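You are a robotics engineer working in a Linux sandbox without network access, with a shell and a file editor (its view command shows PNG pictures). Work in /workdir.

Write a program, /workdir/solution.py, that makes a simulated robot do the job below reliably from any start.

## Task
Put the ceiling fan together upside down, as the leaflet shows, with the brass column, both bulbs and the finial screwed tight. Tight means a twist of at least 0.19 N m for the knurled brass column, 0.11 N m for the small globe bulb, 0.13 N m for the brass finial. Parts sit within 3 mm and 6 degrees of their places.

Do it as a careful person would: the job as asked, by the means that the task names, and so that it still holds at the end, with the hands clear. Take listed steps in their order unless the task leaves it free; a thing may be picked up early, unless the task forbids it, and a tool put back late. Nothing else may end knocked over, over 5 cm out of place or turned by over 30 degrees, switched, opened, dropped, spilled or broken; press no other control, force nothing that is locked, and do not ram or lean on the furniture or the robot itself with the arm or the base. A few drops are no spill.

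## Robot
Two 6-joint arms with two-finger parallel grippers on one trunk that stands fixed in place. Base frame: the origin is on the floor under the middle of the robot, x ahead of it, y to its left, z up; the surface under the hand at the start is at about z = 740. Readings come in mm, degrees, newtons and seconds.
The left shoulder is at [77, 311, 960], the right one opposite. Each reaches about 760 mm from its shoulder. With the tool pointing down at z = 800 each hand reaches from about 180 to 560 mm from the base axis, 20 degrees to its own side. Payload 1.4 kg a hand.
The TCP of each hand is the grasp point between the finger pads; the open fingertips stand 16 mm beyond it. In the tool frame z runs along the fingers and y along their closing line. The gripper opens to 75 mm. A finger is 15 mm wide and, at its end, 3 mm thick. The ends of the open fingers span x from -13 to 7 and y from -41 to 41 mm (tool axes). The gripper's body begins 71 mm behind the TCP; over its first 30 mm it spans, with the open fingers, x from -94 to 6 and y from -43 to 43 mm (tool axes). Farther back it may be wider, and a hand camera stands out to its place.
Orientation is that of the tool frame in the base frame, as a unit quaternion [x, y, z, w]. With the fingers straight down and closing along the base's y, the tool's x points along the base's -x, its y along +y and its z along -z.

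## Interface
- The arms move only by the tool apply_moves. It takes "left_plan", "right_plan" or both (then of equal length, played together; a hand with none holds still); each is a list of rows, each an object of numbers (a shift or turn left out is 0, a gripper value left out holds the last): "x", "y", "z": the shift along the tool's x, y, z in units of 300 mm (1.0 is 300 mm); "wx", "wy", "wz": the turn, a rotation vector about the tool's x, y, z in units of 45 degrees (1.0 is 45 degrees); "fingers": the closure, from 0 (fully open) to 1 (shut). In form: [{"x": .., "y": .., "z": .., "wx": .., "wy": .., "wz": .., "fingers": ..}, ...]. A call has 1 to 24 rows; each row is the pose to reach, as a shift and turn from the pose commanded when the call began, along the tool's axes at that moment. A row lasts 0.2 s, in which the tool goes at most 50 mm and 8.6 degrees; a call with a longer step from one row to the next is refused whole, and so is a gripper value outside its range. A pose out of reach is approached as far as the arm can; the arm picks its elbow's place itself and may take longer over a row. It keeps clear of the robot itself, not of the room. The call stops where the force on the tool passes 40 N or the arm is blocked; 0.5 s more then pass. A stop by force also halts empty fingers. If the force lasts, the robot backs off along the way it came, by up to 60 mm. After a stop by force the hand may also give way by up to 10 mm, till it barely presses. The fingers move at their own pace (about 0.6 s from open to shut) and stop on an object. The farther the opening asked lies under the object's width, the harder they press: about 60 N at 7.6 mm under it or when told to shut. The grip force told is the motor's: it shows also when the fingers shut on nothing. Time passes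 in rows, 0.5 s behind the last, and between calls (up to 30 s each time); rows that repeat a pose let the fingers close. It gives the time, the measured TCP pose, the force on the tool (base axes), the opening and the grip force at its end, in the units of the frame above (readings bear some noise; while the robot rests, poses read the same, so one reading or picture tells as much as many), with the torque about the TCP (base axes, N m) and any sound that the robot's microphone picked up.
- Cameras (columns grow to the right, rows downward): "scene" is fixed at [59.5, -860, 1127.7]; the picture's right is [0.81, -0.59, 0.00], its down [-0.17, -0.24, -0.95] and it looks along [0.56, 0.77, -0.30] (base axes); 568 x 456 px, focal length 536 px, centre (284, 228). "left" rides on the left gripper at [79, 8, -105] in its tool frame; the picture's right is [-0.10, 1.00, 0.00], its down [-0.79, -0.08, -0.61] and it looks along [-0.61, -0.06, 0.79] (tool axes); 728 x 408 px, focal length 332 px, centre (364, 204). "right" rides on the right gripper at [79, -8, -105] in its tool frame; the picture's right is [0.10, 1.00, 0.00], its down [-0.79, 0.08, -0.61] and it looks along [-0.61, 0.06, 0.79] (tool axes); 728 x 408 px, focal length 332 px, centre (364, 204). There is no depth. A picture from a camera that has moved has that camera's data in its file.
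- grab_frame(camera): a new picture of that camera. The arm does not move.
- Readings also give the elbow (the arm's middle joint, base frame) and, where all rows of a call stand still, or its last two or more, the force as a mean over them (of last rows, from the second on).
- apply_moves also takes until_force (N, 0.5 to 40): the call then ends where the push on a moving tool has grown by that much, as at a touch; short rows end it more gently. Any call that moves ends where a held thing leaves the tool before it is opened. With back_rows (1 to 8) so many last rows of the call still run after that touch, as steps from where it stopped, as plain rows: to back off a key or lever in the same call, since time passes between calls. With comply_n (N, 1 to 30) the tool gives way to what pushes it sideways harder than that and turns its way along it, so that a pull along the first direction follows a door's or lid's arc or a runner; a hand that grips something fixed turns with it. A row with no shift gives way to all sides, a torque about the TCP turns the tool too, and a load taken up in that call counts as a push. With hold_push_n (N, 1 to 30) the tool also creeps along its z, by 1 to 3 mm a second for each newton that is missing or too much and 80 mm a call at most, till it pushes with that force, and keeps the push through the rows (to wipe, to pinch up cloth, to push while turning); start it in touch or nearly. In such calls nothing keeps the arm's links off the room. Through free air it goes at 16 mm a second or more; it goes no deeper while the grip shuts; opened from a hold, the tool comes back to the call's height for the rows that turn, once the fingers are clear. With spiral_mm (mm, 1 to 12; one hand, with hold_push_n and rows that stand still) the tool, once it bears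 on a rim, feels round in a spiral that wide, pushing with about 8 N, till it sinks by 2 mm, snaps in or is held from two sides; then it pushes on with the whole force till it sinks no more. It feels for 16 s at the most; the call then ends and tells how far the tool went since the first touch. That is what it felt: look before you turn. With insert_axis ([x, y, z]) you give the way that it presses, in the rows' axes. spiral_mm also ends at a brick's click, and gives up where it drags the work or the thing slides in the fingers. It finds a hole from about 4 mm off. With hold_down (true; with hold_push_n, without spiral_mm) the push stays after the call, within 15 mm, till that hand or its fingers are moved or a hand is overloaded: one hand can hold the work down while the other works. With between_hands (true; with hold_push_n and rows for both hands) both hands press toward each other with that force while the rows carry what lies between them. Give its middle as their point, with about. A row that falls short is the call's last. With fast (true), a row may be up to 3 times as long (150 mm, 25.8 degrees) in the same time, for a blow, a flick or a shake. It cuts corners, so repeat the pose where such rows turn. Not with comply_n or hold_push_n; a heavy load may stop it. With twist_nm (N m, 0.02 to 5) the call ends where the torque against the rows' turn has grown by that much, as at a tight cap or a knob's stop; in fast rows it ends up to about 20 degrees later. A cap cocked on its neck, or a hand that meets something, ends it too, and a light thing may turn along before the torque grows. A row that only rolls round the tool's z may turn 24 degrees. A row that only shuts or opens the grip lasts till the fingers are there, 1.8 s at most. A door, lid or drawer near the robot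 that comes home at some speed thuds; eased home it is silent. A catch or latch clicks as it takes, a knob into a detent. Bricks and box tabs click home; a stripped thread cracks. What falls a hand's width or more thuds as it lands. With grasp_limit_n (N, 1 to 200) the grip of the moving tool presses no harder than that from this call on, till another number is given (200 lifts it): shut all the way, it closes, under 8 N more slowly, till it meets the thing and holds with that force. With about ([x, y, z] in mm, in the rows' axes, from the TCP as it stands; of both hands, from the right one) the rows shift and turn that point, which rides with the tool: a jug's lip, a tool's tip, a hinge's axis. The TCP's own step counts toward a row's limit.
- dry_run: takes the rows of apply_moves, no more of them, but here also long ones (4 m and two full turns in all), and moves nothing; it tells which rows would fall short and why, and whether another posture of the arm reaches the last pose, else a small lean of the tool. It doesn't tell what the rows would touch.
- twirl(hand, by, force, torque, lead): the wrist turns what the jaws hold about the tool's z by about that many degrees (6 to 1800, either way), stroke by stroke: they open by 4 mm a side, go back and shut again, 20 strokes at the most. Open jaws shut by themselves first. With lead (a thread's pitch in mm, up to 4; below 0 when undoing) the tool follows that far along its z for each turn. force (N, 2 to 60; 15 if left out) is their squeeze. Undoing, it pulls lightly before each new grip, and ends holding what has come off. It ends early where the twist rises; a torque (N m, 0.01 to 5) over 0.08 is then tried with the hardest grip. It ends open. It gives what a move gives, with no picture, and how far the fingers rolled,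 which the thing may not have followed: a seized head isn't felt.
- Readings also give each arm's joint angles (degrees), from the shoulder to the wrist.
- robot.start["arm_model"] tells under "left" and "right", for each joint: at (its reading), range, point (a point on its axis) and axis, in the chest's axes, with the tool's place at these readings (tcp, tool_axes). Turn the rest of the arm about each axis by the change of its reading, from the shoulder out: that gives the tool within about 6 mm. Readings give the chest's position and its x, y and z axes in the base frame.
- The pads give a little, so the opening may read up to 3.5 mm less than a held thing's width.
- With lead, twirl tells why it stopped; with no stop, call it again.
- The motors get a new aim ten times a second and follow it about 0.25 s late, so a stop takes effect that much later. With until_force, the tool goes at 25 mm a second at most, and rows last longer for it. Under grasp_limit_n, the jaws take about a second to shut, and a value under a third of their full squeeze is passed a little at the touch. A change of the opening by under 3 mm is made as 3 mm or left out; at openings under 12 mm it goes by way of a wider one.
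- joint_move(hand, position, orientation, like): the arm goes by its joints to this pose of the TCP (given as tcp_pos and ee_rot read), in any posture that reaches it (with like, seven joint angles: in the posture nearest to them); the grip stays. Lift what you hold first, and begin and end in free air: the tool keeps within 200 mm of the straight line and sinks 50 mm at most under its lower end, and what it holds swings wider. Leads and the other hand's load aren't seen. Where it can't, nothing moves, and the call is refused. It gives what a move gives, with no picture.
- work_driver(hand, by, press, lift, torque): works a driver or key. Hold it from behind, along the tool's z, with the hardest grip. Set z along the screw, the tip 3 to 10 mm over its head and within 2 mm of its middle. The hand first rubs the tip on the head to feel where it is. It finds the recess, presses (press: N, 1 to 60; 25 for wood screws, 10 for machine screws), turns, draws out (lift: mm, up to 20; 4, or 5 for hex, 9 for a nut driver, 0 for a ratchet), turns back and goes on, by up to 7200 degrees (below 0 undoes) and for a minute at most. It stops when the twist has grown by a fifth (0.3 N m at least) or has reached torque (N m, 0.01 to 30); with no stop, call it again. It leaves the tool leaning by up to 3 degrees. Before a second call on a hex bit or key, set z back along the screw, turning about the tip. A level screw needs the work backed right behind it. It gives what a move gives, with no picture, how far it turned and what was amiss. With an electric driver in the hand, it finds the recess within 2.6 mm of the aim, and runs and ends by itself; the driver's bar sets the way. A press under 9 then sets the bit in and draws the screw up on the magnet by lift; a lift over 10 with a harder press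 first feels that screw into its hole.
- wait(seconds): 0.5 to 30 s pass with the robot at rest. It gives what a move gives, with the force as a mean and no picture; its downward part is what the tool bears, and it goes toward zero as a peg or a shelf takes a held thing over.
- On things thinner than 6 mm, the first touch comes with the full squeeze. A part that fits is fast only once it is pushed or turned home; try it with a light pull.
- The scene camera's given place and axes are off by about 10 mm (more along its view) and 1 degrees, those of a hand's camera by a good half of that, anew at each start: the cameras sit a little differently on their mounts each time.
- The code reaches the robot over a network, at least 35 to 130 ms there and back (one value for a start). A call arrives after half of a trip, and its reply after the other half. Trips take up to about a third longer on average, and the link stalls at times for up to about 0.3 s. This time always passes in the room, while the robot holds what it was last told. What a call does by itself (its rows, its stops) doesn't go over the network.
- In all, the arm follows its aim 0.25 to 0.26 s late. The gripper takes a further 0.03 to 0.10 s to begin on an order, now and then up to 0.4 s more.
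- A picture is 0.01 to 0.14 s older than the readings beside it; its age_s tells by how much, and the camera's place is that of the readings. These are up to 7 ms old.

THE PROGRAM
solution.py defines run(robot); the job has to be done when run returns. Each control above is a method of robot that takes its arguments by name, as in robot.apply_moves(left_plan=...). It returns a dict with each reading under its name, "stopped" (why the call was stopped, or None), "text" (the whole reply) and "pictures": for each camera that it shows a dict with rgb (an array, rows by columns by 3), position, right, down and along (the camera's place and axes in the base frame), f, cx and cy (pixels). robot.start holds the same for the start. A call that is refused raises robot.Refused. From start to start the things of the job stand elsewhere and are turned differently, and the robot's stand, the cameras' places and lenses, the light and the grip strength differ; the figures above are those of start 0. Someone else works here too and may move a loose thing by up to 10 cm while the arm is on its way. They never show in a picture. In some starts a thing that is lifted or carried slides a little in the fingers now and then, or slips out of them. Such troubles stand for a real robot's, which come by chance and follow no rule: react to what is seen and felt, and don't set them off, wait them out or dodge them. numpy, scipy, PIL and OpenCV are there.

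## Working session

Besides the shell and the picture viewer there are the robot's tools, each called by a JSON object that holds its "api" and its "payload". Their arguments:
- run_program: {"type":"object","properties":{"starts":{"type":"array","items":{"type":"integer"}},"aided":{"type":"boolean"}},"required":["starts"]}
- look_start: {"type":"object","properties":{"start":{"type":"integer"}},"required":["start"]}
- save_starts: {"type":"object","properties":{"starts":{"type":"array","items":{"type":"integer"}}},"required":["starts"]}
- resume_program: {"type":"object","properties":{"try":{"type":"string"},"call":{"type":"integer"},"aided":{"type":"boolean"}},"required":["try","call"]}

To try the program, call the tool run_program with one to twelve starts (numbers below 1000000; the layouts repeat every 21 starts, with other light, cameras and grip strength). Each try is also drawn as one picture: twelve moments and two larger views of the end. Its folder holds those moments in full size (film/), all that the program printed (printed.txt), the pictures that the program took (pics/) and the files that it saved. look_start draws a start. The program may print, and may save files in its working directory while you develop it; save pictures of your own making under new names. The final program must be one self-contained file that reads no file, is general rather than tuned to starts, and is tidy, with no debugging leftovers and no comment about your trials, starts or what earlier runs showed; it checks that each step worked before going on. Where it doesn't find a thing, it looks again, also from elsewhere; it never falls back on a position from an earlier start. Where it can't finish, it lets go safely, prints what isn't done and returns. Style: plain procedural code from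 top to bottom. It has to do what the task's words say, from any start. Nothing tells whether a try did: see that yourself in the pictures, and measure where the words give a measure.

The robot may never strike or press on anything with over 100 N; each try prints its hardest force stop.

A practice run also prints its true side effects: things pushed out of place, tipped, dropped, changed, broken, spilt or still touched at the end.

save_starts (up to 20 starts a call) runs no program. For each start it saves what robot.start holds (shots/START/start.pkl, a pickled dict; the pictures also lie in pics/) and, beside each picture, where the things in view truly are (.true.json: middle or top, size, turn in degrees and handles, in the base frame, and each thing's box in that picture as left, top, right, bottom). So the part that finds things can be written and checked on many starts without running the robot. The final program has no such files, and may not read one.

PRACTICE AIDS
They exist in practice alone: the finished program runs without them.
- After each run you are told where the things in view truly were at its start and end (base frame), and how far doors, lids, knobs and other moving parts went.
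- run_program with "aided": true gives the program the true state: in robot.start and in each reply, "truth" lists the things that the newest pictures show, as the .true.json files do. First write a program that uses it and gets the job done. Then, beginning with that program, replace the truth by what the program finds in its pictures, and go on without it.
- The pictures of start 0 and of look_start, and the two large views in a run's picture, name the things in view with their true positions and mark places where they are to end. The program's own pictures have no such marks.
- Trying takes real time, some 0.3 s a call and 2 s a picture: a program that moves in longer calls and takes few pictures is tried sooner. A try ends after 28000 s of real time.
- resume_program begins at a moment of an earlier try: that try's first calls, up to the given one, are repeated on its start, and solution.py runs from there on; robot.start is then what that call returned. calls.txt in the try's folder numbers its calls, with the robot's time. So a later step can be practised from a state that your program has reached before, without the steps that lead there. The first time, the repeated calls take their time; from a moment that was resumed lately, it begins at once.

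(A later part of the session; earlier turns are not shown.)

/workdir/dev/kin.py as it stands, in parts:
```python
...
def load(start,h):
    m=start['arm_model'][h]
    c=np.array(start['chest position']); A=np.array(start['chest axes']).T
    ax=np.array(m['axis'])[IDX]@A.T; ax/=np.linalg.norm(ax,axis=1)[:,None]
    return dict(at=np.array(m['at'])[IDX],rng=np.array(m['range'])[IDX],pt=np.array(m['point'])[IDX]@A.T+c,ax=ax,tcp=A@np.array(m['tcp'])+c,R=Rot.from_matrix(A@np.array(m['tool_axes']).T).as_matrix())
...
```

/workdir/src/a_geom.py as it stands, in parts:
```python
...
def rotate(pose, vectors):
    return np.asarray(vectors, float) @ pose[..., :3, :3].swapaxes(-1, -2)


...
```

```bash
cd /workdir; python3 - <<'E'
import glob,json
import numpy as np
from PIL import Image, ImageDraw
W=Image.new('RGB',(4*400,3*330))
for n,s in enumerate(range(154,166)):
    calls=[l.split() for l in open(f'runs/022_start{s}/calls.txt')]
    grabs=[(int(c[0]),float(c[1])) for c in calls if c[3]=='grab_frame']
    pics=sorted([f for f in glob.glob(f'runs/022_start{s}/pics/*.json') if not f.split('/')[-1].startswith('000')],key=lambda f:int(f.split('/')[-1].split('_')[0]))
    js=[json.load(open(p)) for p in pics]
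    ks=[i for i,(g,j) in enumerate(zip(grabs,js)) if g[1]>1150 and j['position'][2]>1085 and j['along'][2]>-0.05 and np.hypot(j['position'][0]-478,j['position'][1])<190]
    k=ks[0]+1
    j=js[k]
    print(s,len(grabs)==len(pics),grabs[k],pics[k].split('/')[-1],j['position'],j['along'])
    P=np.array([480,0,950])-np.array(j['position'])
    u=j['cx']+j['f']*P@j['right']/(P@j['along']); v=j['cy']+j['f']*P@j['down']/(P@j['along'])
    im=Image.open(pics[k].replace('.json','.png')).convert('RGB')
    c=im.crop((int(u-150),int(v-124),int(u+150),int(v+124))).rotate(180).resize((400,330),Image.LANCZOS)
    ImageDraw.Draw(c).text((4,4),f'{s} {grabs[k][1]:.0f}s',fill=(255,255,0))
    W.paste(c,((n%4)*400,(n//4)*330))
W.save('/tmp/bulbs.png')
E
```

```text
154 True (796, 1392.1) 857_left.json [370.2, 229.1, 1032.7] [0.3515, -0.9019, 0.251]
155 True (800, 1348.3) 859_left.json [278.0, 257.5, 1036.9] [0.5989, -0.7703, 0.219]
156 True (839, 1444.3) 901_left.json [382.5, 242.2, 959.6] [0.3167, -0.8383, 0.4436]
157 True (821, 1357.2) 880_left.json [386.4, 207.6, 962.1] [0.3234, -0.841, 0.4338]
158 True (849, 1536.7) 911_left.json [371.9, 226.0, 1031.9] [0.3916, -0.8876, 0.2427]
159 True (772, 1304.6) 830_left.json [317.9, 207.5, 1030.3] [0.5753, -0.7808, 0.2439]
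160 True (816, 1386.1) 876_left.json [331.4, 195.8, 1039.8] [0.5387, -0.8051, 0.2483]
161 True (807, 1371.6) 867_left.json [249.1, 86.3, 967.8] [0.8097, -0.3266, 0.4876]
162 True (764, 1340.4) 823_left.json [285.9, 242.8, 1030.6] [0.5311, -0.8068, 0.259]
163 True (827, 1433.8) 888_left.json [318.6, 193.1, 1023.4] [0.5839, -0.7825, 0.2163]
164 True (833, 1393.5) 892_left.json [262.4, 248.2, 1036.4] [0.5797, -0.792, 0.1916]Traceback (most recent call last):
  File "<stdin>", line 11, in <module>
IndexError: list index out of range
```

```bash
cd /workdir; python3 - <<'E'
import glob,json
s=165
calls=[l.split() for l in open(f'runs/022_start{s}/calls.txt')]
grabs=[(int(c[0]),float(c[1])) for c in calls if c[3]=='grab_frame']
pics=sorted([f for f in glob.glob(f'runs/022_start{s}/pics/*.json') if not f.split('/')[-1].startswith('000')],key=lambda f:int(f.split('/')[-1].split('_')[0]))
print(len(grabs),len(pics), len(glob.glob(f'runs/022_start{s}/pics/*.png')))
for g,p in zip(grabs,pics):
    if 1380<g[1]<1520:
        j=json.load(open(p)); print(g,p.split('/')[-1],j['position'],j['along'])
E
```

```text
383 383 386
(800, 1384.7) 858_right.json [494.4, -176.3, 913.8] [-0.0178, 0.9926, 0.1203]
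(804, 1397.8) 862_right.json [494.2, -175.1, 911.2] [-0.0225, 0.992, 0.1243]
(808, 1410.9) 866_right.json [496.1, -177.6, 910.7] [-0.0202, 0.9924, 0.1213]
(812, 1424.0) 870_right.json [495.1, -175.2, 911.1] [-0.0239, 0.9919, 0.1248]
(823, 1441.9) 882_right.json [492.7, -179.0, 921.1] [-0.0075, 0.9947, 0.1025]
(825, 1444.8) 884_right.json [491.3, -198.3, 969.3] [-0.006, 0.9945, 0.1043]
(830, 1452.8) 889_right.json [622.2, -429.8, 849.5] [0.9456, -0.1567, 0.2852]
(832, 1455.6) 891_right.json [642.4, -434.4, 821.9] [0.9445, -0.1561, 0.2892]
(834, 1458.2) 893_right.json [648.4, -443.8, 804.3] [0.9551, -0.0944, 0.2805]
(836, 1460.3) 895_right.json [650.0, -446.9, 804.7] [0.9537, -0.0984, 0.2841]
(839, 1464.6) 898_right.json [650.3, -446.6, 844.0] [0.954, -0.0969, 0.2838]
(842, 1471.6) 901_right.json [388.9, -85.0, 1079.0] [0.7342, 0.6229, 0.2701]
(844, 1476.2) 903_left.json [282.5, 238.4, 1042.5] [0.6154, -0.7533, 0.2319]
(846, 1480.4) 905_right.json [391.9, -85.3, 990.4] [0.7155, 0.6226, 0.3169]
(847, 1480.8) 906_left.json [282.5, 238.4, 1042.6] [0.6153, -0.7533, 0.2322]
(849, 1483.8) 908_right.json [390.0, -84.6, 982.6] [0.7265, 0.6239, 0.2878]
(850, 1484.2) 909_left.json [282.5, 238.3, 1042.7] [0.6152, -0.7534, 0.2324]
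(852, 1486.7) 911_right.json [390.1, -84.1, 975.3] [0.7309, 0.6271, 0.2692]
(853, 1487.0) 912_left.json [282.5, 238.3, 1042.8] [0.6152, -0.7533, 0.2326]
(856, 1492.1) 915_right.json [389.9, -84.1, 941.9] [0.7268, 0.6265, 0.2817]
(857, 1492.5) 916_left.json [282.5, 238.3, 1042.9] [0.6151, -0.7533, 0.2329]
(859, 1493.9) 918_left.json [282.5, 238.3, 1042.9] [0.615, -0.7533, 0.233]
(860, 1494.2) 919_right.json [390.1, -84.1, 942.0] [0.7258, 0.6264, 0.2844]
(862, 1497.0) 921_left.json [282.5, 238.3, 1042.9] [0.615, -0.7533, 0.2332]
(863, 1497.3) 922_right.json [371.4, -97.6, 985.7] [0.7262, 0.6268, 0.2828]
(869, 1508.2) 929_left.json [250.9, 308.6, 837.2] [0.9665, 0.2426, -0.0834]
(871, 1511.0) 931_left.json [264.0, 311.2, 801.8] [0.9665, 0.2437, -0.0811]
(873, 1513.4) 933_left.json [268.5, 312.2, 783.7] [0.9656, 0.2459, -0.0845]
(876, 1517.9) 936_left.json [267.1, 312.6, 821.8] [0.9641, 0.2478, -0.0953]
```

```bash
cd /workdir; python3 - <<'E'
import glob,json
import numpy as np
from PIL import Image, ImageDraw
names=dict(zip(range(154,166),'857 859 901 880 911 830 876 867 823 888 892 903'.split()))
W=Image.new('RGB',(4*400,3*330))
for n,(s,k) in enumerate(names.items()):
    p=f'runs/022_start{s}/pics/{k}_left.json'
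    j=json.load(open(p))
    P=np.array([480,0,955])-np.array(j['position'])
    u=j['cx']+j['f']*P@j['right']/(P@j['along']); v=j['cy']+j['f']*P@j['down']/(P@j['along'])
    im=Image.open(p.replace('.json','.png')).convert('RGB')
    c=im.crop((int(u-150),int(v-124),int(u+150),int(v+124))).rotate(180).resize((400,330),Image.LANCZOS)
    ImageDraw.Draw(c).text((4,4),f'{s}',fill=(255,255,0))
    W.paste(c,((n%4)*400,(n//4)*330))
W.save('/tmp/bulbs.png')
E
```

```text
(no output)
```

View /tmp/bulbs.png

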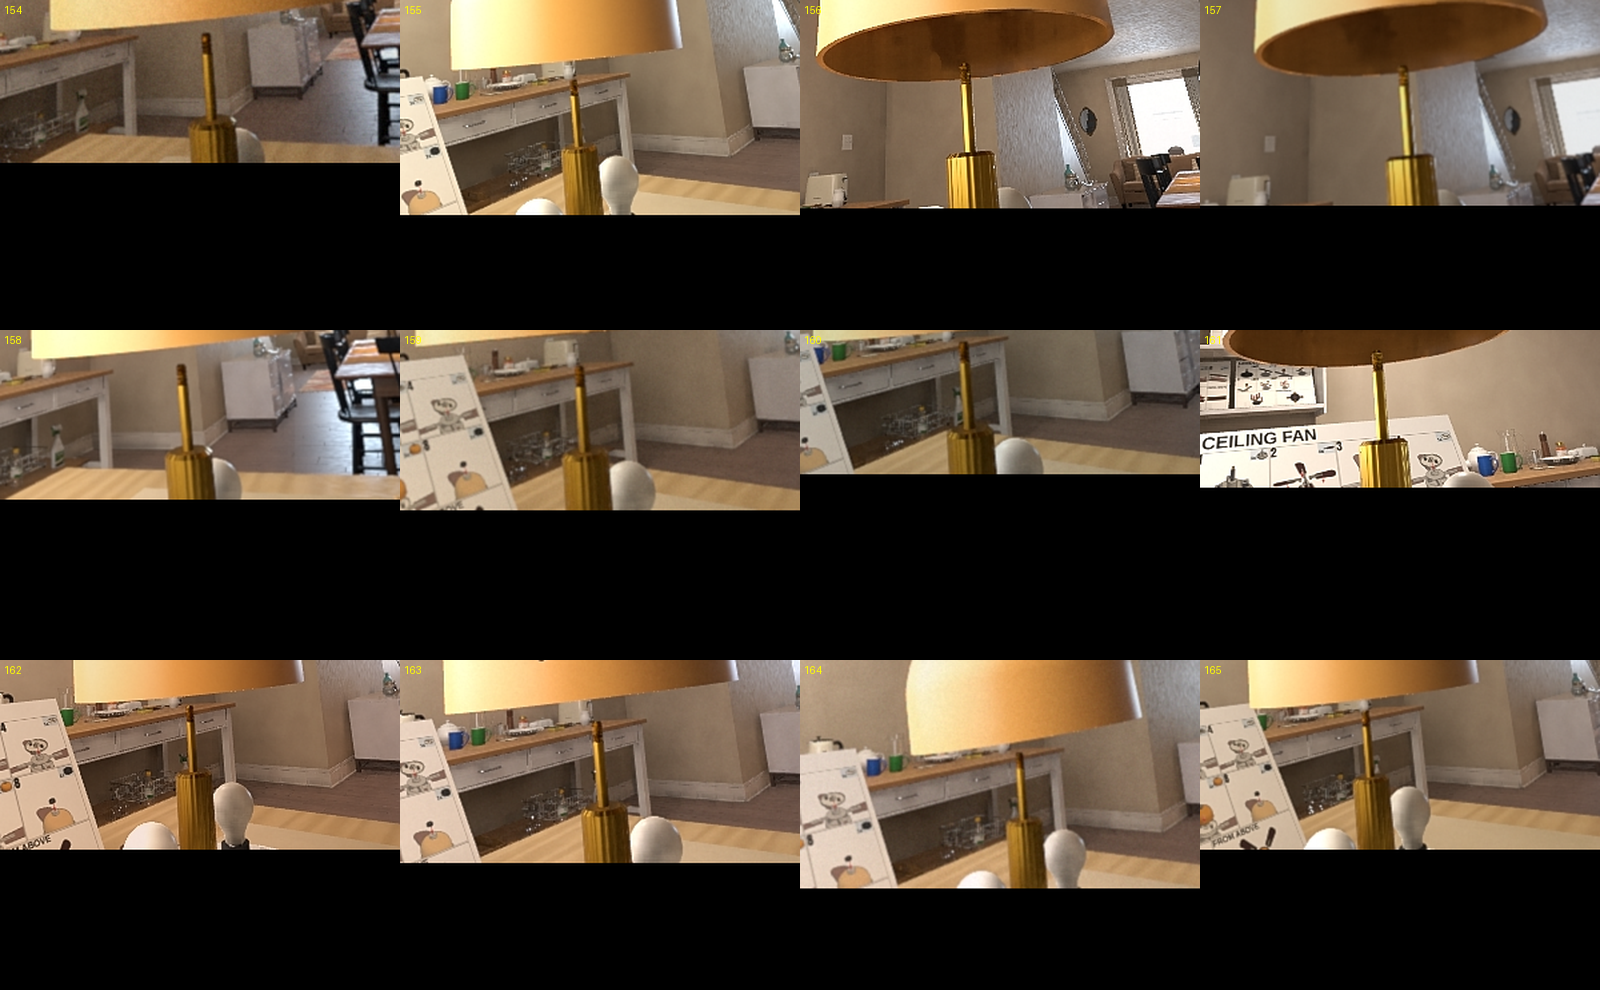

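```bash
cd /workdir; python3 - <<'E'
import glob,json
import numpy as np
from PIL import Image, ImageDraw
names=dict(zip(range(154,166),[857,859,901,880,911,830,876,867,823,888,892,903]))
W=Image.new('RGB',(4*400,3*330))
for n,(s,k) in enumerate(names.items()):
    pics=sorted([f for f in glob.glob(f'runs/022_start{s}/pics/*.json') if not f.split('/')[-1].startswith('000')],key=lambda f:int(f.split('/')[-1].split('_')[0]))
    pics=[p for p in pics if int(p.split('/')[-1].split('_')[0])<k]
    for p in pics[::-1]:
        j=json.load(open(p))
        if j['position'][2]<1000 and j['position'][2]>935 and np.hypot(j['position'][0]-480,j['position'][1])<240: break
    print(s,p,j['position'])
    P=np.array([480,0,925])-np.array(j['position'])
    u=j['cx']+j['f']*P@j['right']/(P@j['along']); v=j['cy']+j['f']*P@j['down']/(P@j['along'])
    im=Image.open(p.replace('.json','.png')).convert('RGB')
    c=im.crop((int(u-160),0,int(u+160),264)).rotate(180).resize((400,330),Image.LANCZOS)
    ImageDraw.Draw(c).text((4,4),f'{s}',fill=(255,255,0))
    W.paste(c,((n%4)*400,(n//4)*330))
W.save('/tmp/bulbs.png')
E
```

```text
154 runs/022_start154/pics/838_right.json [511.4, -209.2, 966.3]
155 runs/022_start155/pics/843_right.json [491.6, -184.6, 980.2]
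156 runs/022_start156/pics/883_right.json [486.2, -191.4, 967.5]
157 runs/022_start157/pics/864_right.json [475.6, -213.4, 969.7]
158 runs/022_start158/pics/894_right.json [506.7, -203.3, 969.5]
159 runs/022_start159/pics/812_right.json [504.6, -194.7, 973.9]
160 runs/022_start160/pics/860_right.json [484.0, -196.2, 972.9]
161 runs/022_start161/pics/849_right.json [500.6, -193.6, 973.7]
162 runs/022_start162/pics/805_right.json [499.4, -204.6, 969.8]
163 runs/022_start163/pics/870_right.json [465.7, -202.9, 971.0]
164 runs/022_start164/pics/849_right.json [460.6, -204.8, 967.7]
165 runs/022_start165/pics/884_right.json [491.3, -198.3, 969.3]
```

View /tmp/bulbs.png

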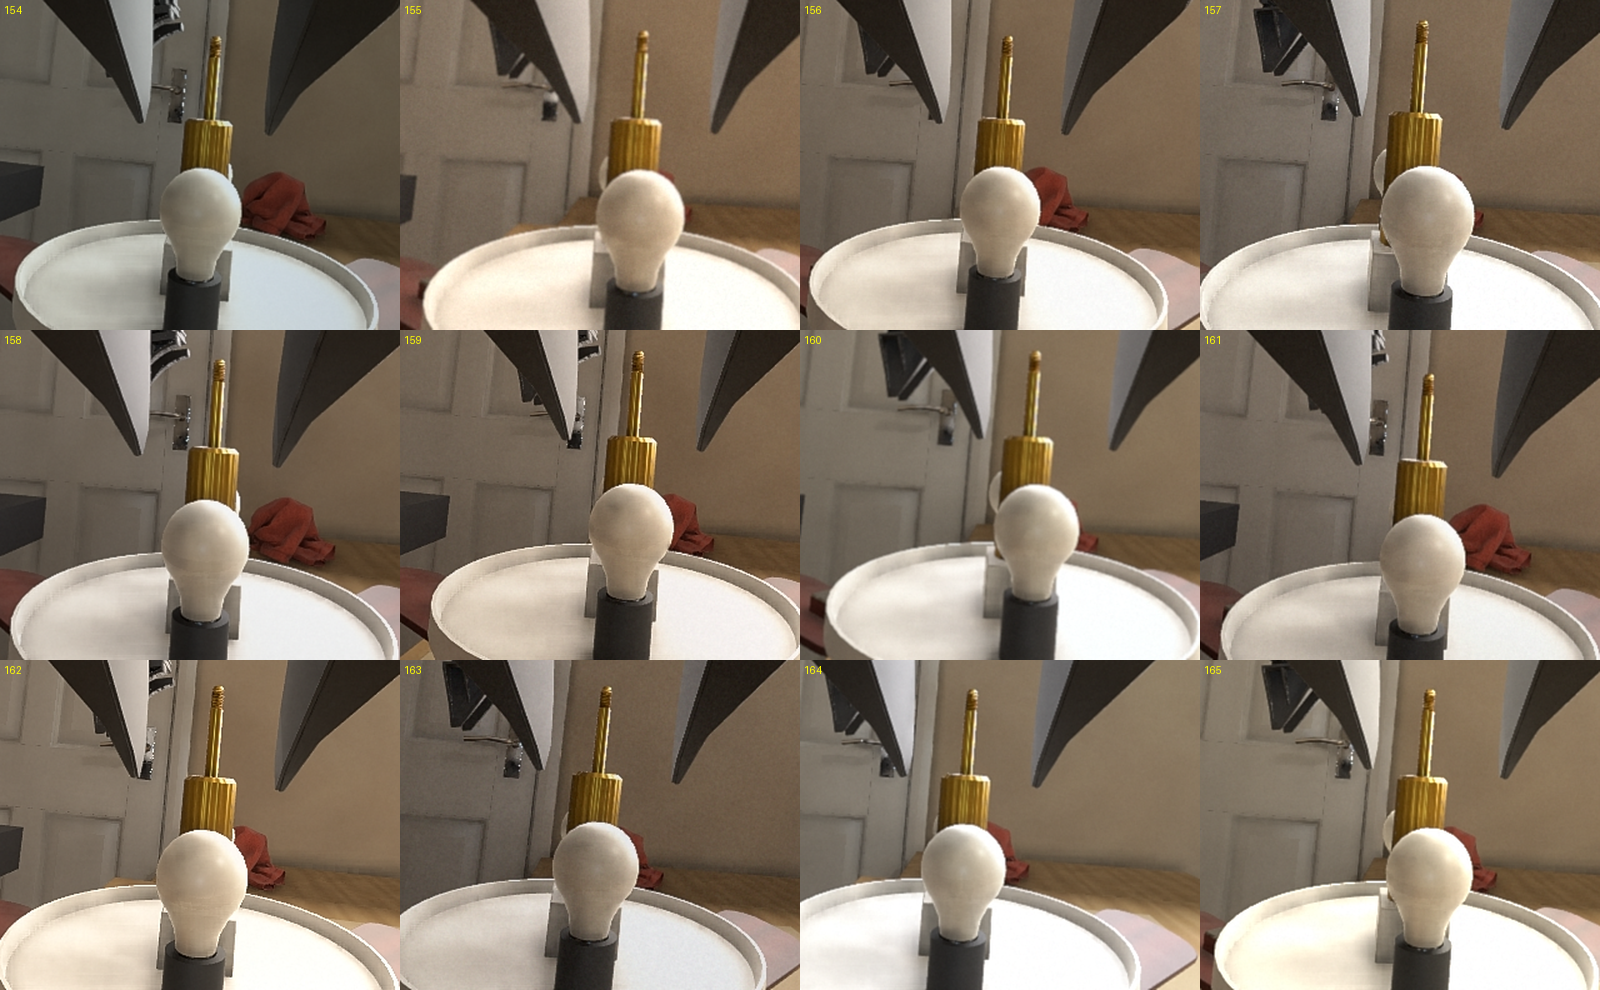

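```bash
cd /workdir; python3 - <<'E'
import glob,json
import numpy as np
from PIL import Image, ImageDraw
names=dict(zip(range(154,166),[838,843,883,864,894,812,860,849,805,870,849,884]))
W=Image.new('RGB',(4*400,3*330))
for n,(s,k) in enumerate(names.items()):
    pics=sorted([f for f in glob.glob(f'runs/022_start{s}/pics/*.json') if not f.split('/')[-1].startswith('000')],key=lambda f:int(f.split('/')[-1].split('_')[0]))
    pics=[p for p in pics if int(p.split('/')[-1].split('_')[0])<k and 'left' in p]
    js=[json.load(open(p)) for p in pics]
    i=max(i for i,j in enumerate(js[:-1]) if 895<j['position'][2]<945 and np.hypot(j['position'][0]-480,j['position'][1])<200)
    p,j=pics[i+1],js[i+1]
    print(s,p,j['position'])
    P=np.array([480,0,925])-np.array(j['position'])
    u=j['cx']+j['f']*P@j['right']/(P@j['along'])
    im=Image.open(p.replace('.json','.png')).convert('RGB')
    c=im.crop((int(u-160),0,int(u+160),264)).rotate(180).resize((400,330),Image.LANCZOS)
    ImageDraw.Draw(c).text((4,4),f'{s}',fill=(255,255,0))
    W.paste(c,((n%4)*400,(n//4)*330))
W.save('/tmp/bulbs1.png')
E
grep -n -E "open\(|pickle|truth|import os|np\.load|imwrite|\.save" solution.py; python3 -m py_compile solution.py && echo compiles; for s in $(seq 154 165); do cmp -s solution.py runs/022_start$s/solution.py && echo -n "same "; done; echo; grep -h Trying runs/022_start*/printed.txt | cut -c1-170
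```

```text
154 runs/022_start154/pics/755_left.json [421.7, 185.1, 971.7]
155 runs/022_start155/pics/758_left.json [425.5, 198.2, 967.9]
156 runs/022_start156/pics/798_left.json [446.2, 203.5, 966.0]
157 runs/022_start157/pics/780_left.json [431.6, 184.9, 966.7]
158 runs/022_start158/pics/810_left.json [428.3, 189.4, 973.7]
159 runs/022_start159/pics/715_left.json [423.5, 197.6, 971.3]
160 runs/022_start160/pics/774_left.json [433.5, 192.0, 975.4]
161 runs/022_start161/pics/763_left.json [422.3, 195.8, 970.8]
162 runs/022_start162/pics/716_left.json [426.3, 188.9, 971.0]
163 runs/022_start163/pics/785_left.json [427.9, 191.6, 968.7]
164 runs/022_start164/pics/757_left.json [416.0, 198.6, 965.6]
165 runs/022_start165/pics/795_left.json [419.2, 194.4, 971.0]
compiles
same same same same same same same same same same same same 
Trying again at 494 s, as the bulb 2 lies otherwise than it seemed.
Trying again at 144 s, as the right arm was stopped: stopped in row 5 (right hand): the held thing left the tool; the commanded pose is now the measured one.
Trying again at 584 s, as the left arm was stopped: it fell short of its aim.
Trying again at 63 s, as the left arm was stopped: stopped in row 6 (left hand): the held thing left the tool; the commanded pose is now the measured one.
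Trying again at 314 s, as the right arm was stopped: stopped in row 5 (right hand): the held thing left the tool; the commanded pose is now the measured one.
Trying again at 1391 s, as the washer is not where it was.
Trying again at 98 s, as the bulb 1 lies otherwise than it seemed.
Trying again at 73 s, as the left arm was stopped: stopped in row 4 (left hand): the force on the tool passed its limit at 40 N (the readings are from after the stop); th
Trying again at 601 s, as the bulb 2 lies otherwise than it seemed.
Trying again at 711 s, as the cover lies otherwise than it seemed.
Trying again at 157 s, as the right arm was stopped: stopped in row 4 (right hand): the force on the tool passed its limit at 40 N (the readings are from after the stop);
Trying again at 1352 s, as the right arm was stopped: stopped in row 5 (right hand): the held thing left the tool; the commanded pose is now the measured one.
Trying again at 137 s, as the washer lies otherwise than it seemed.
```

View /tmp/bulbs1.png

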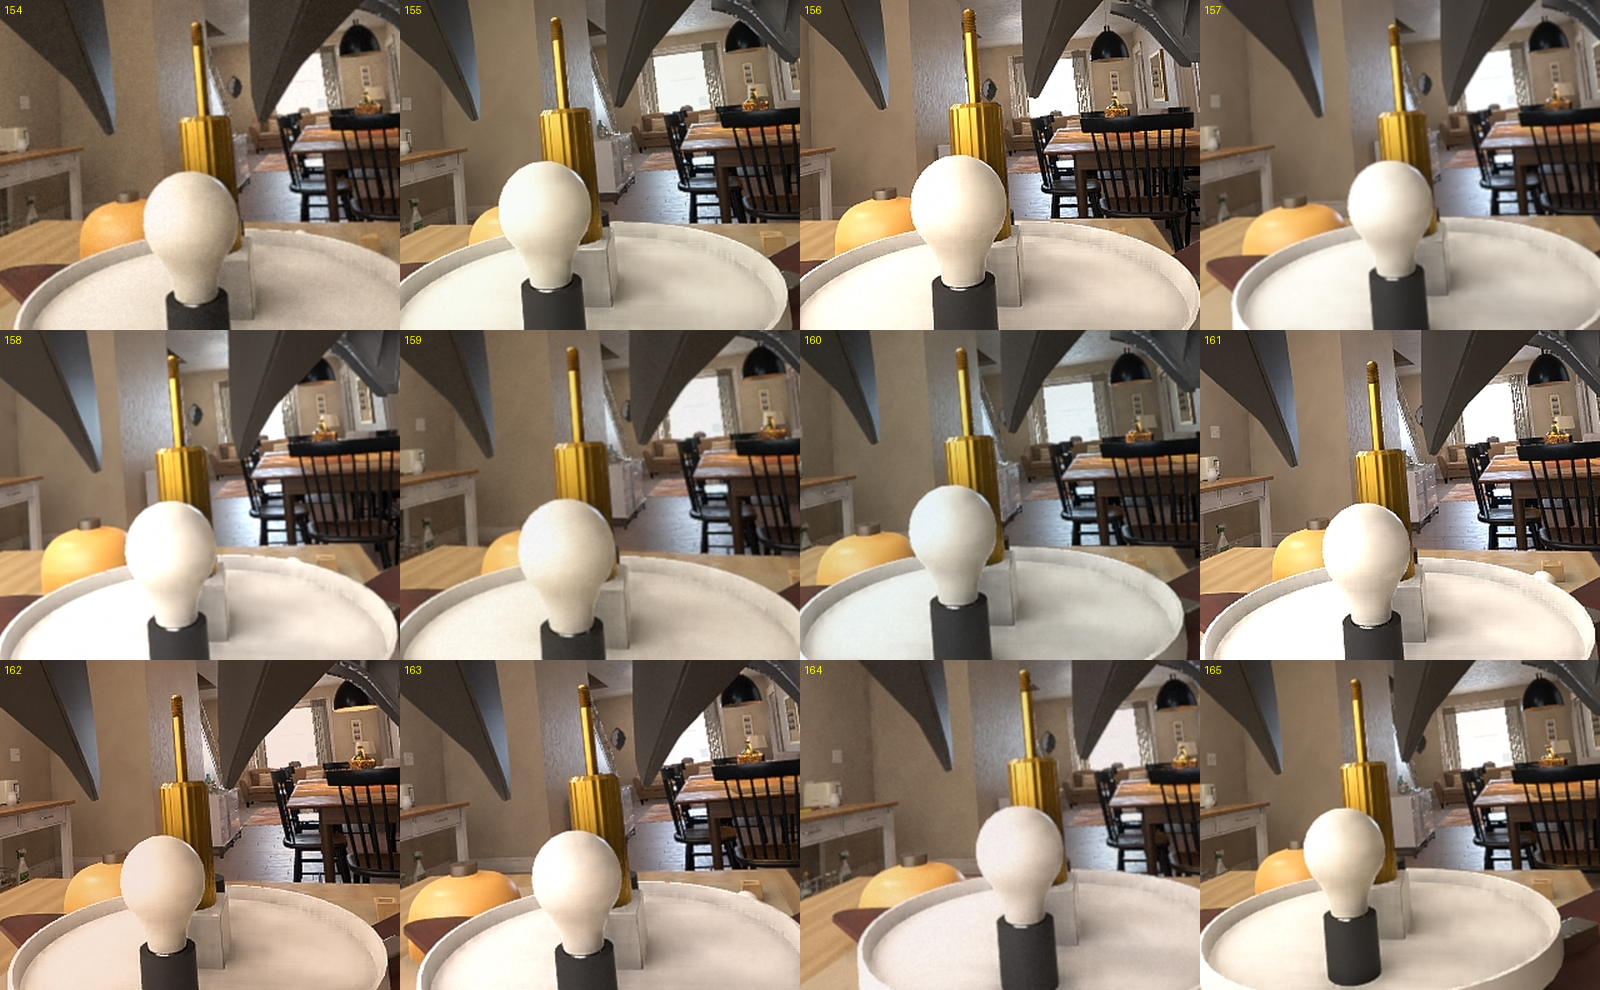

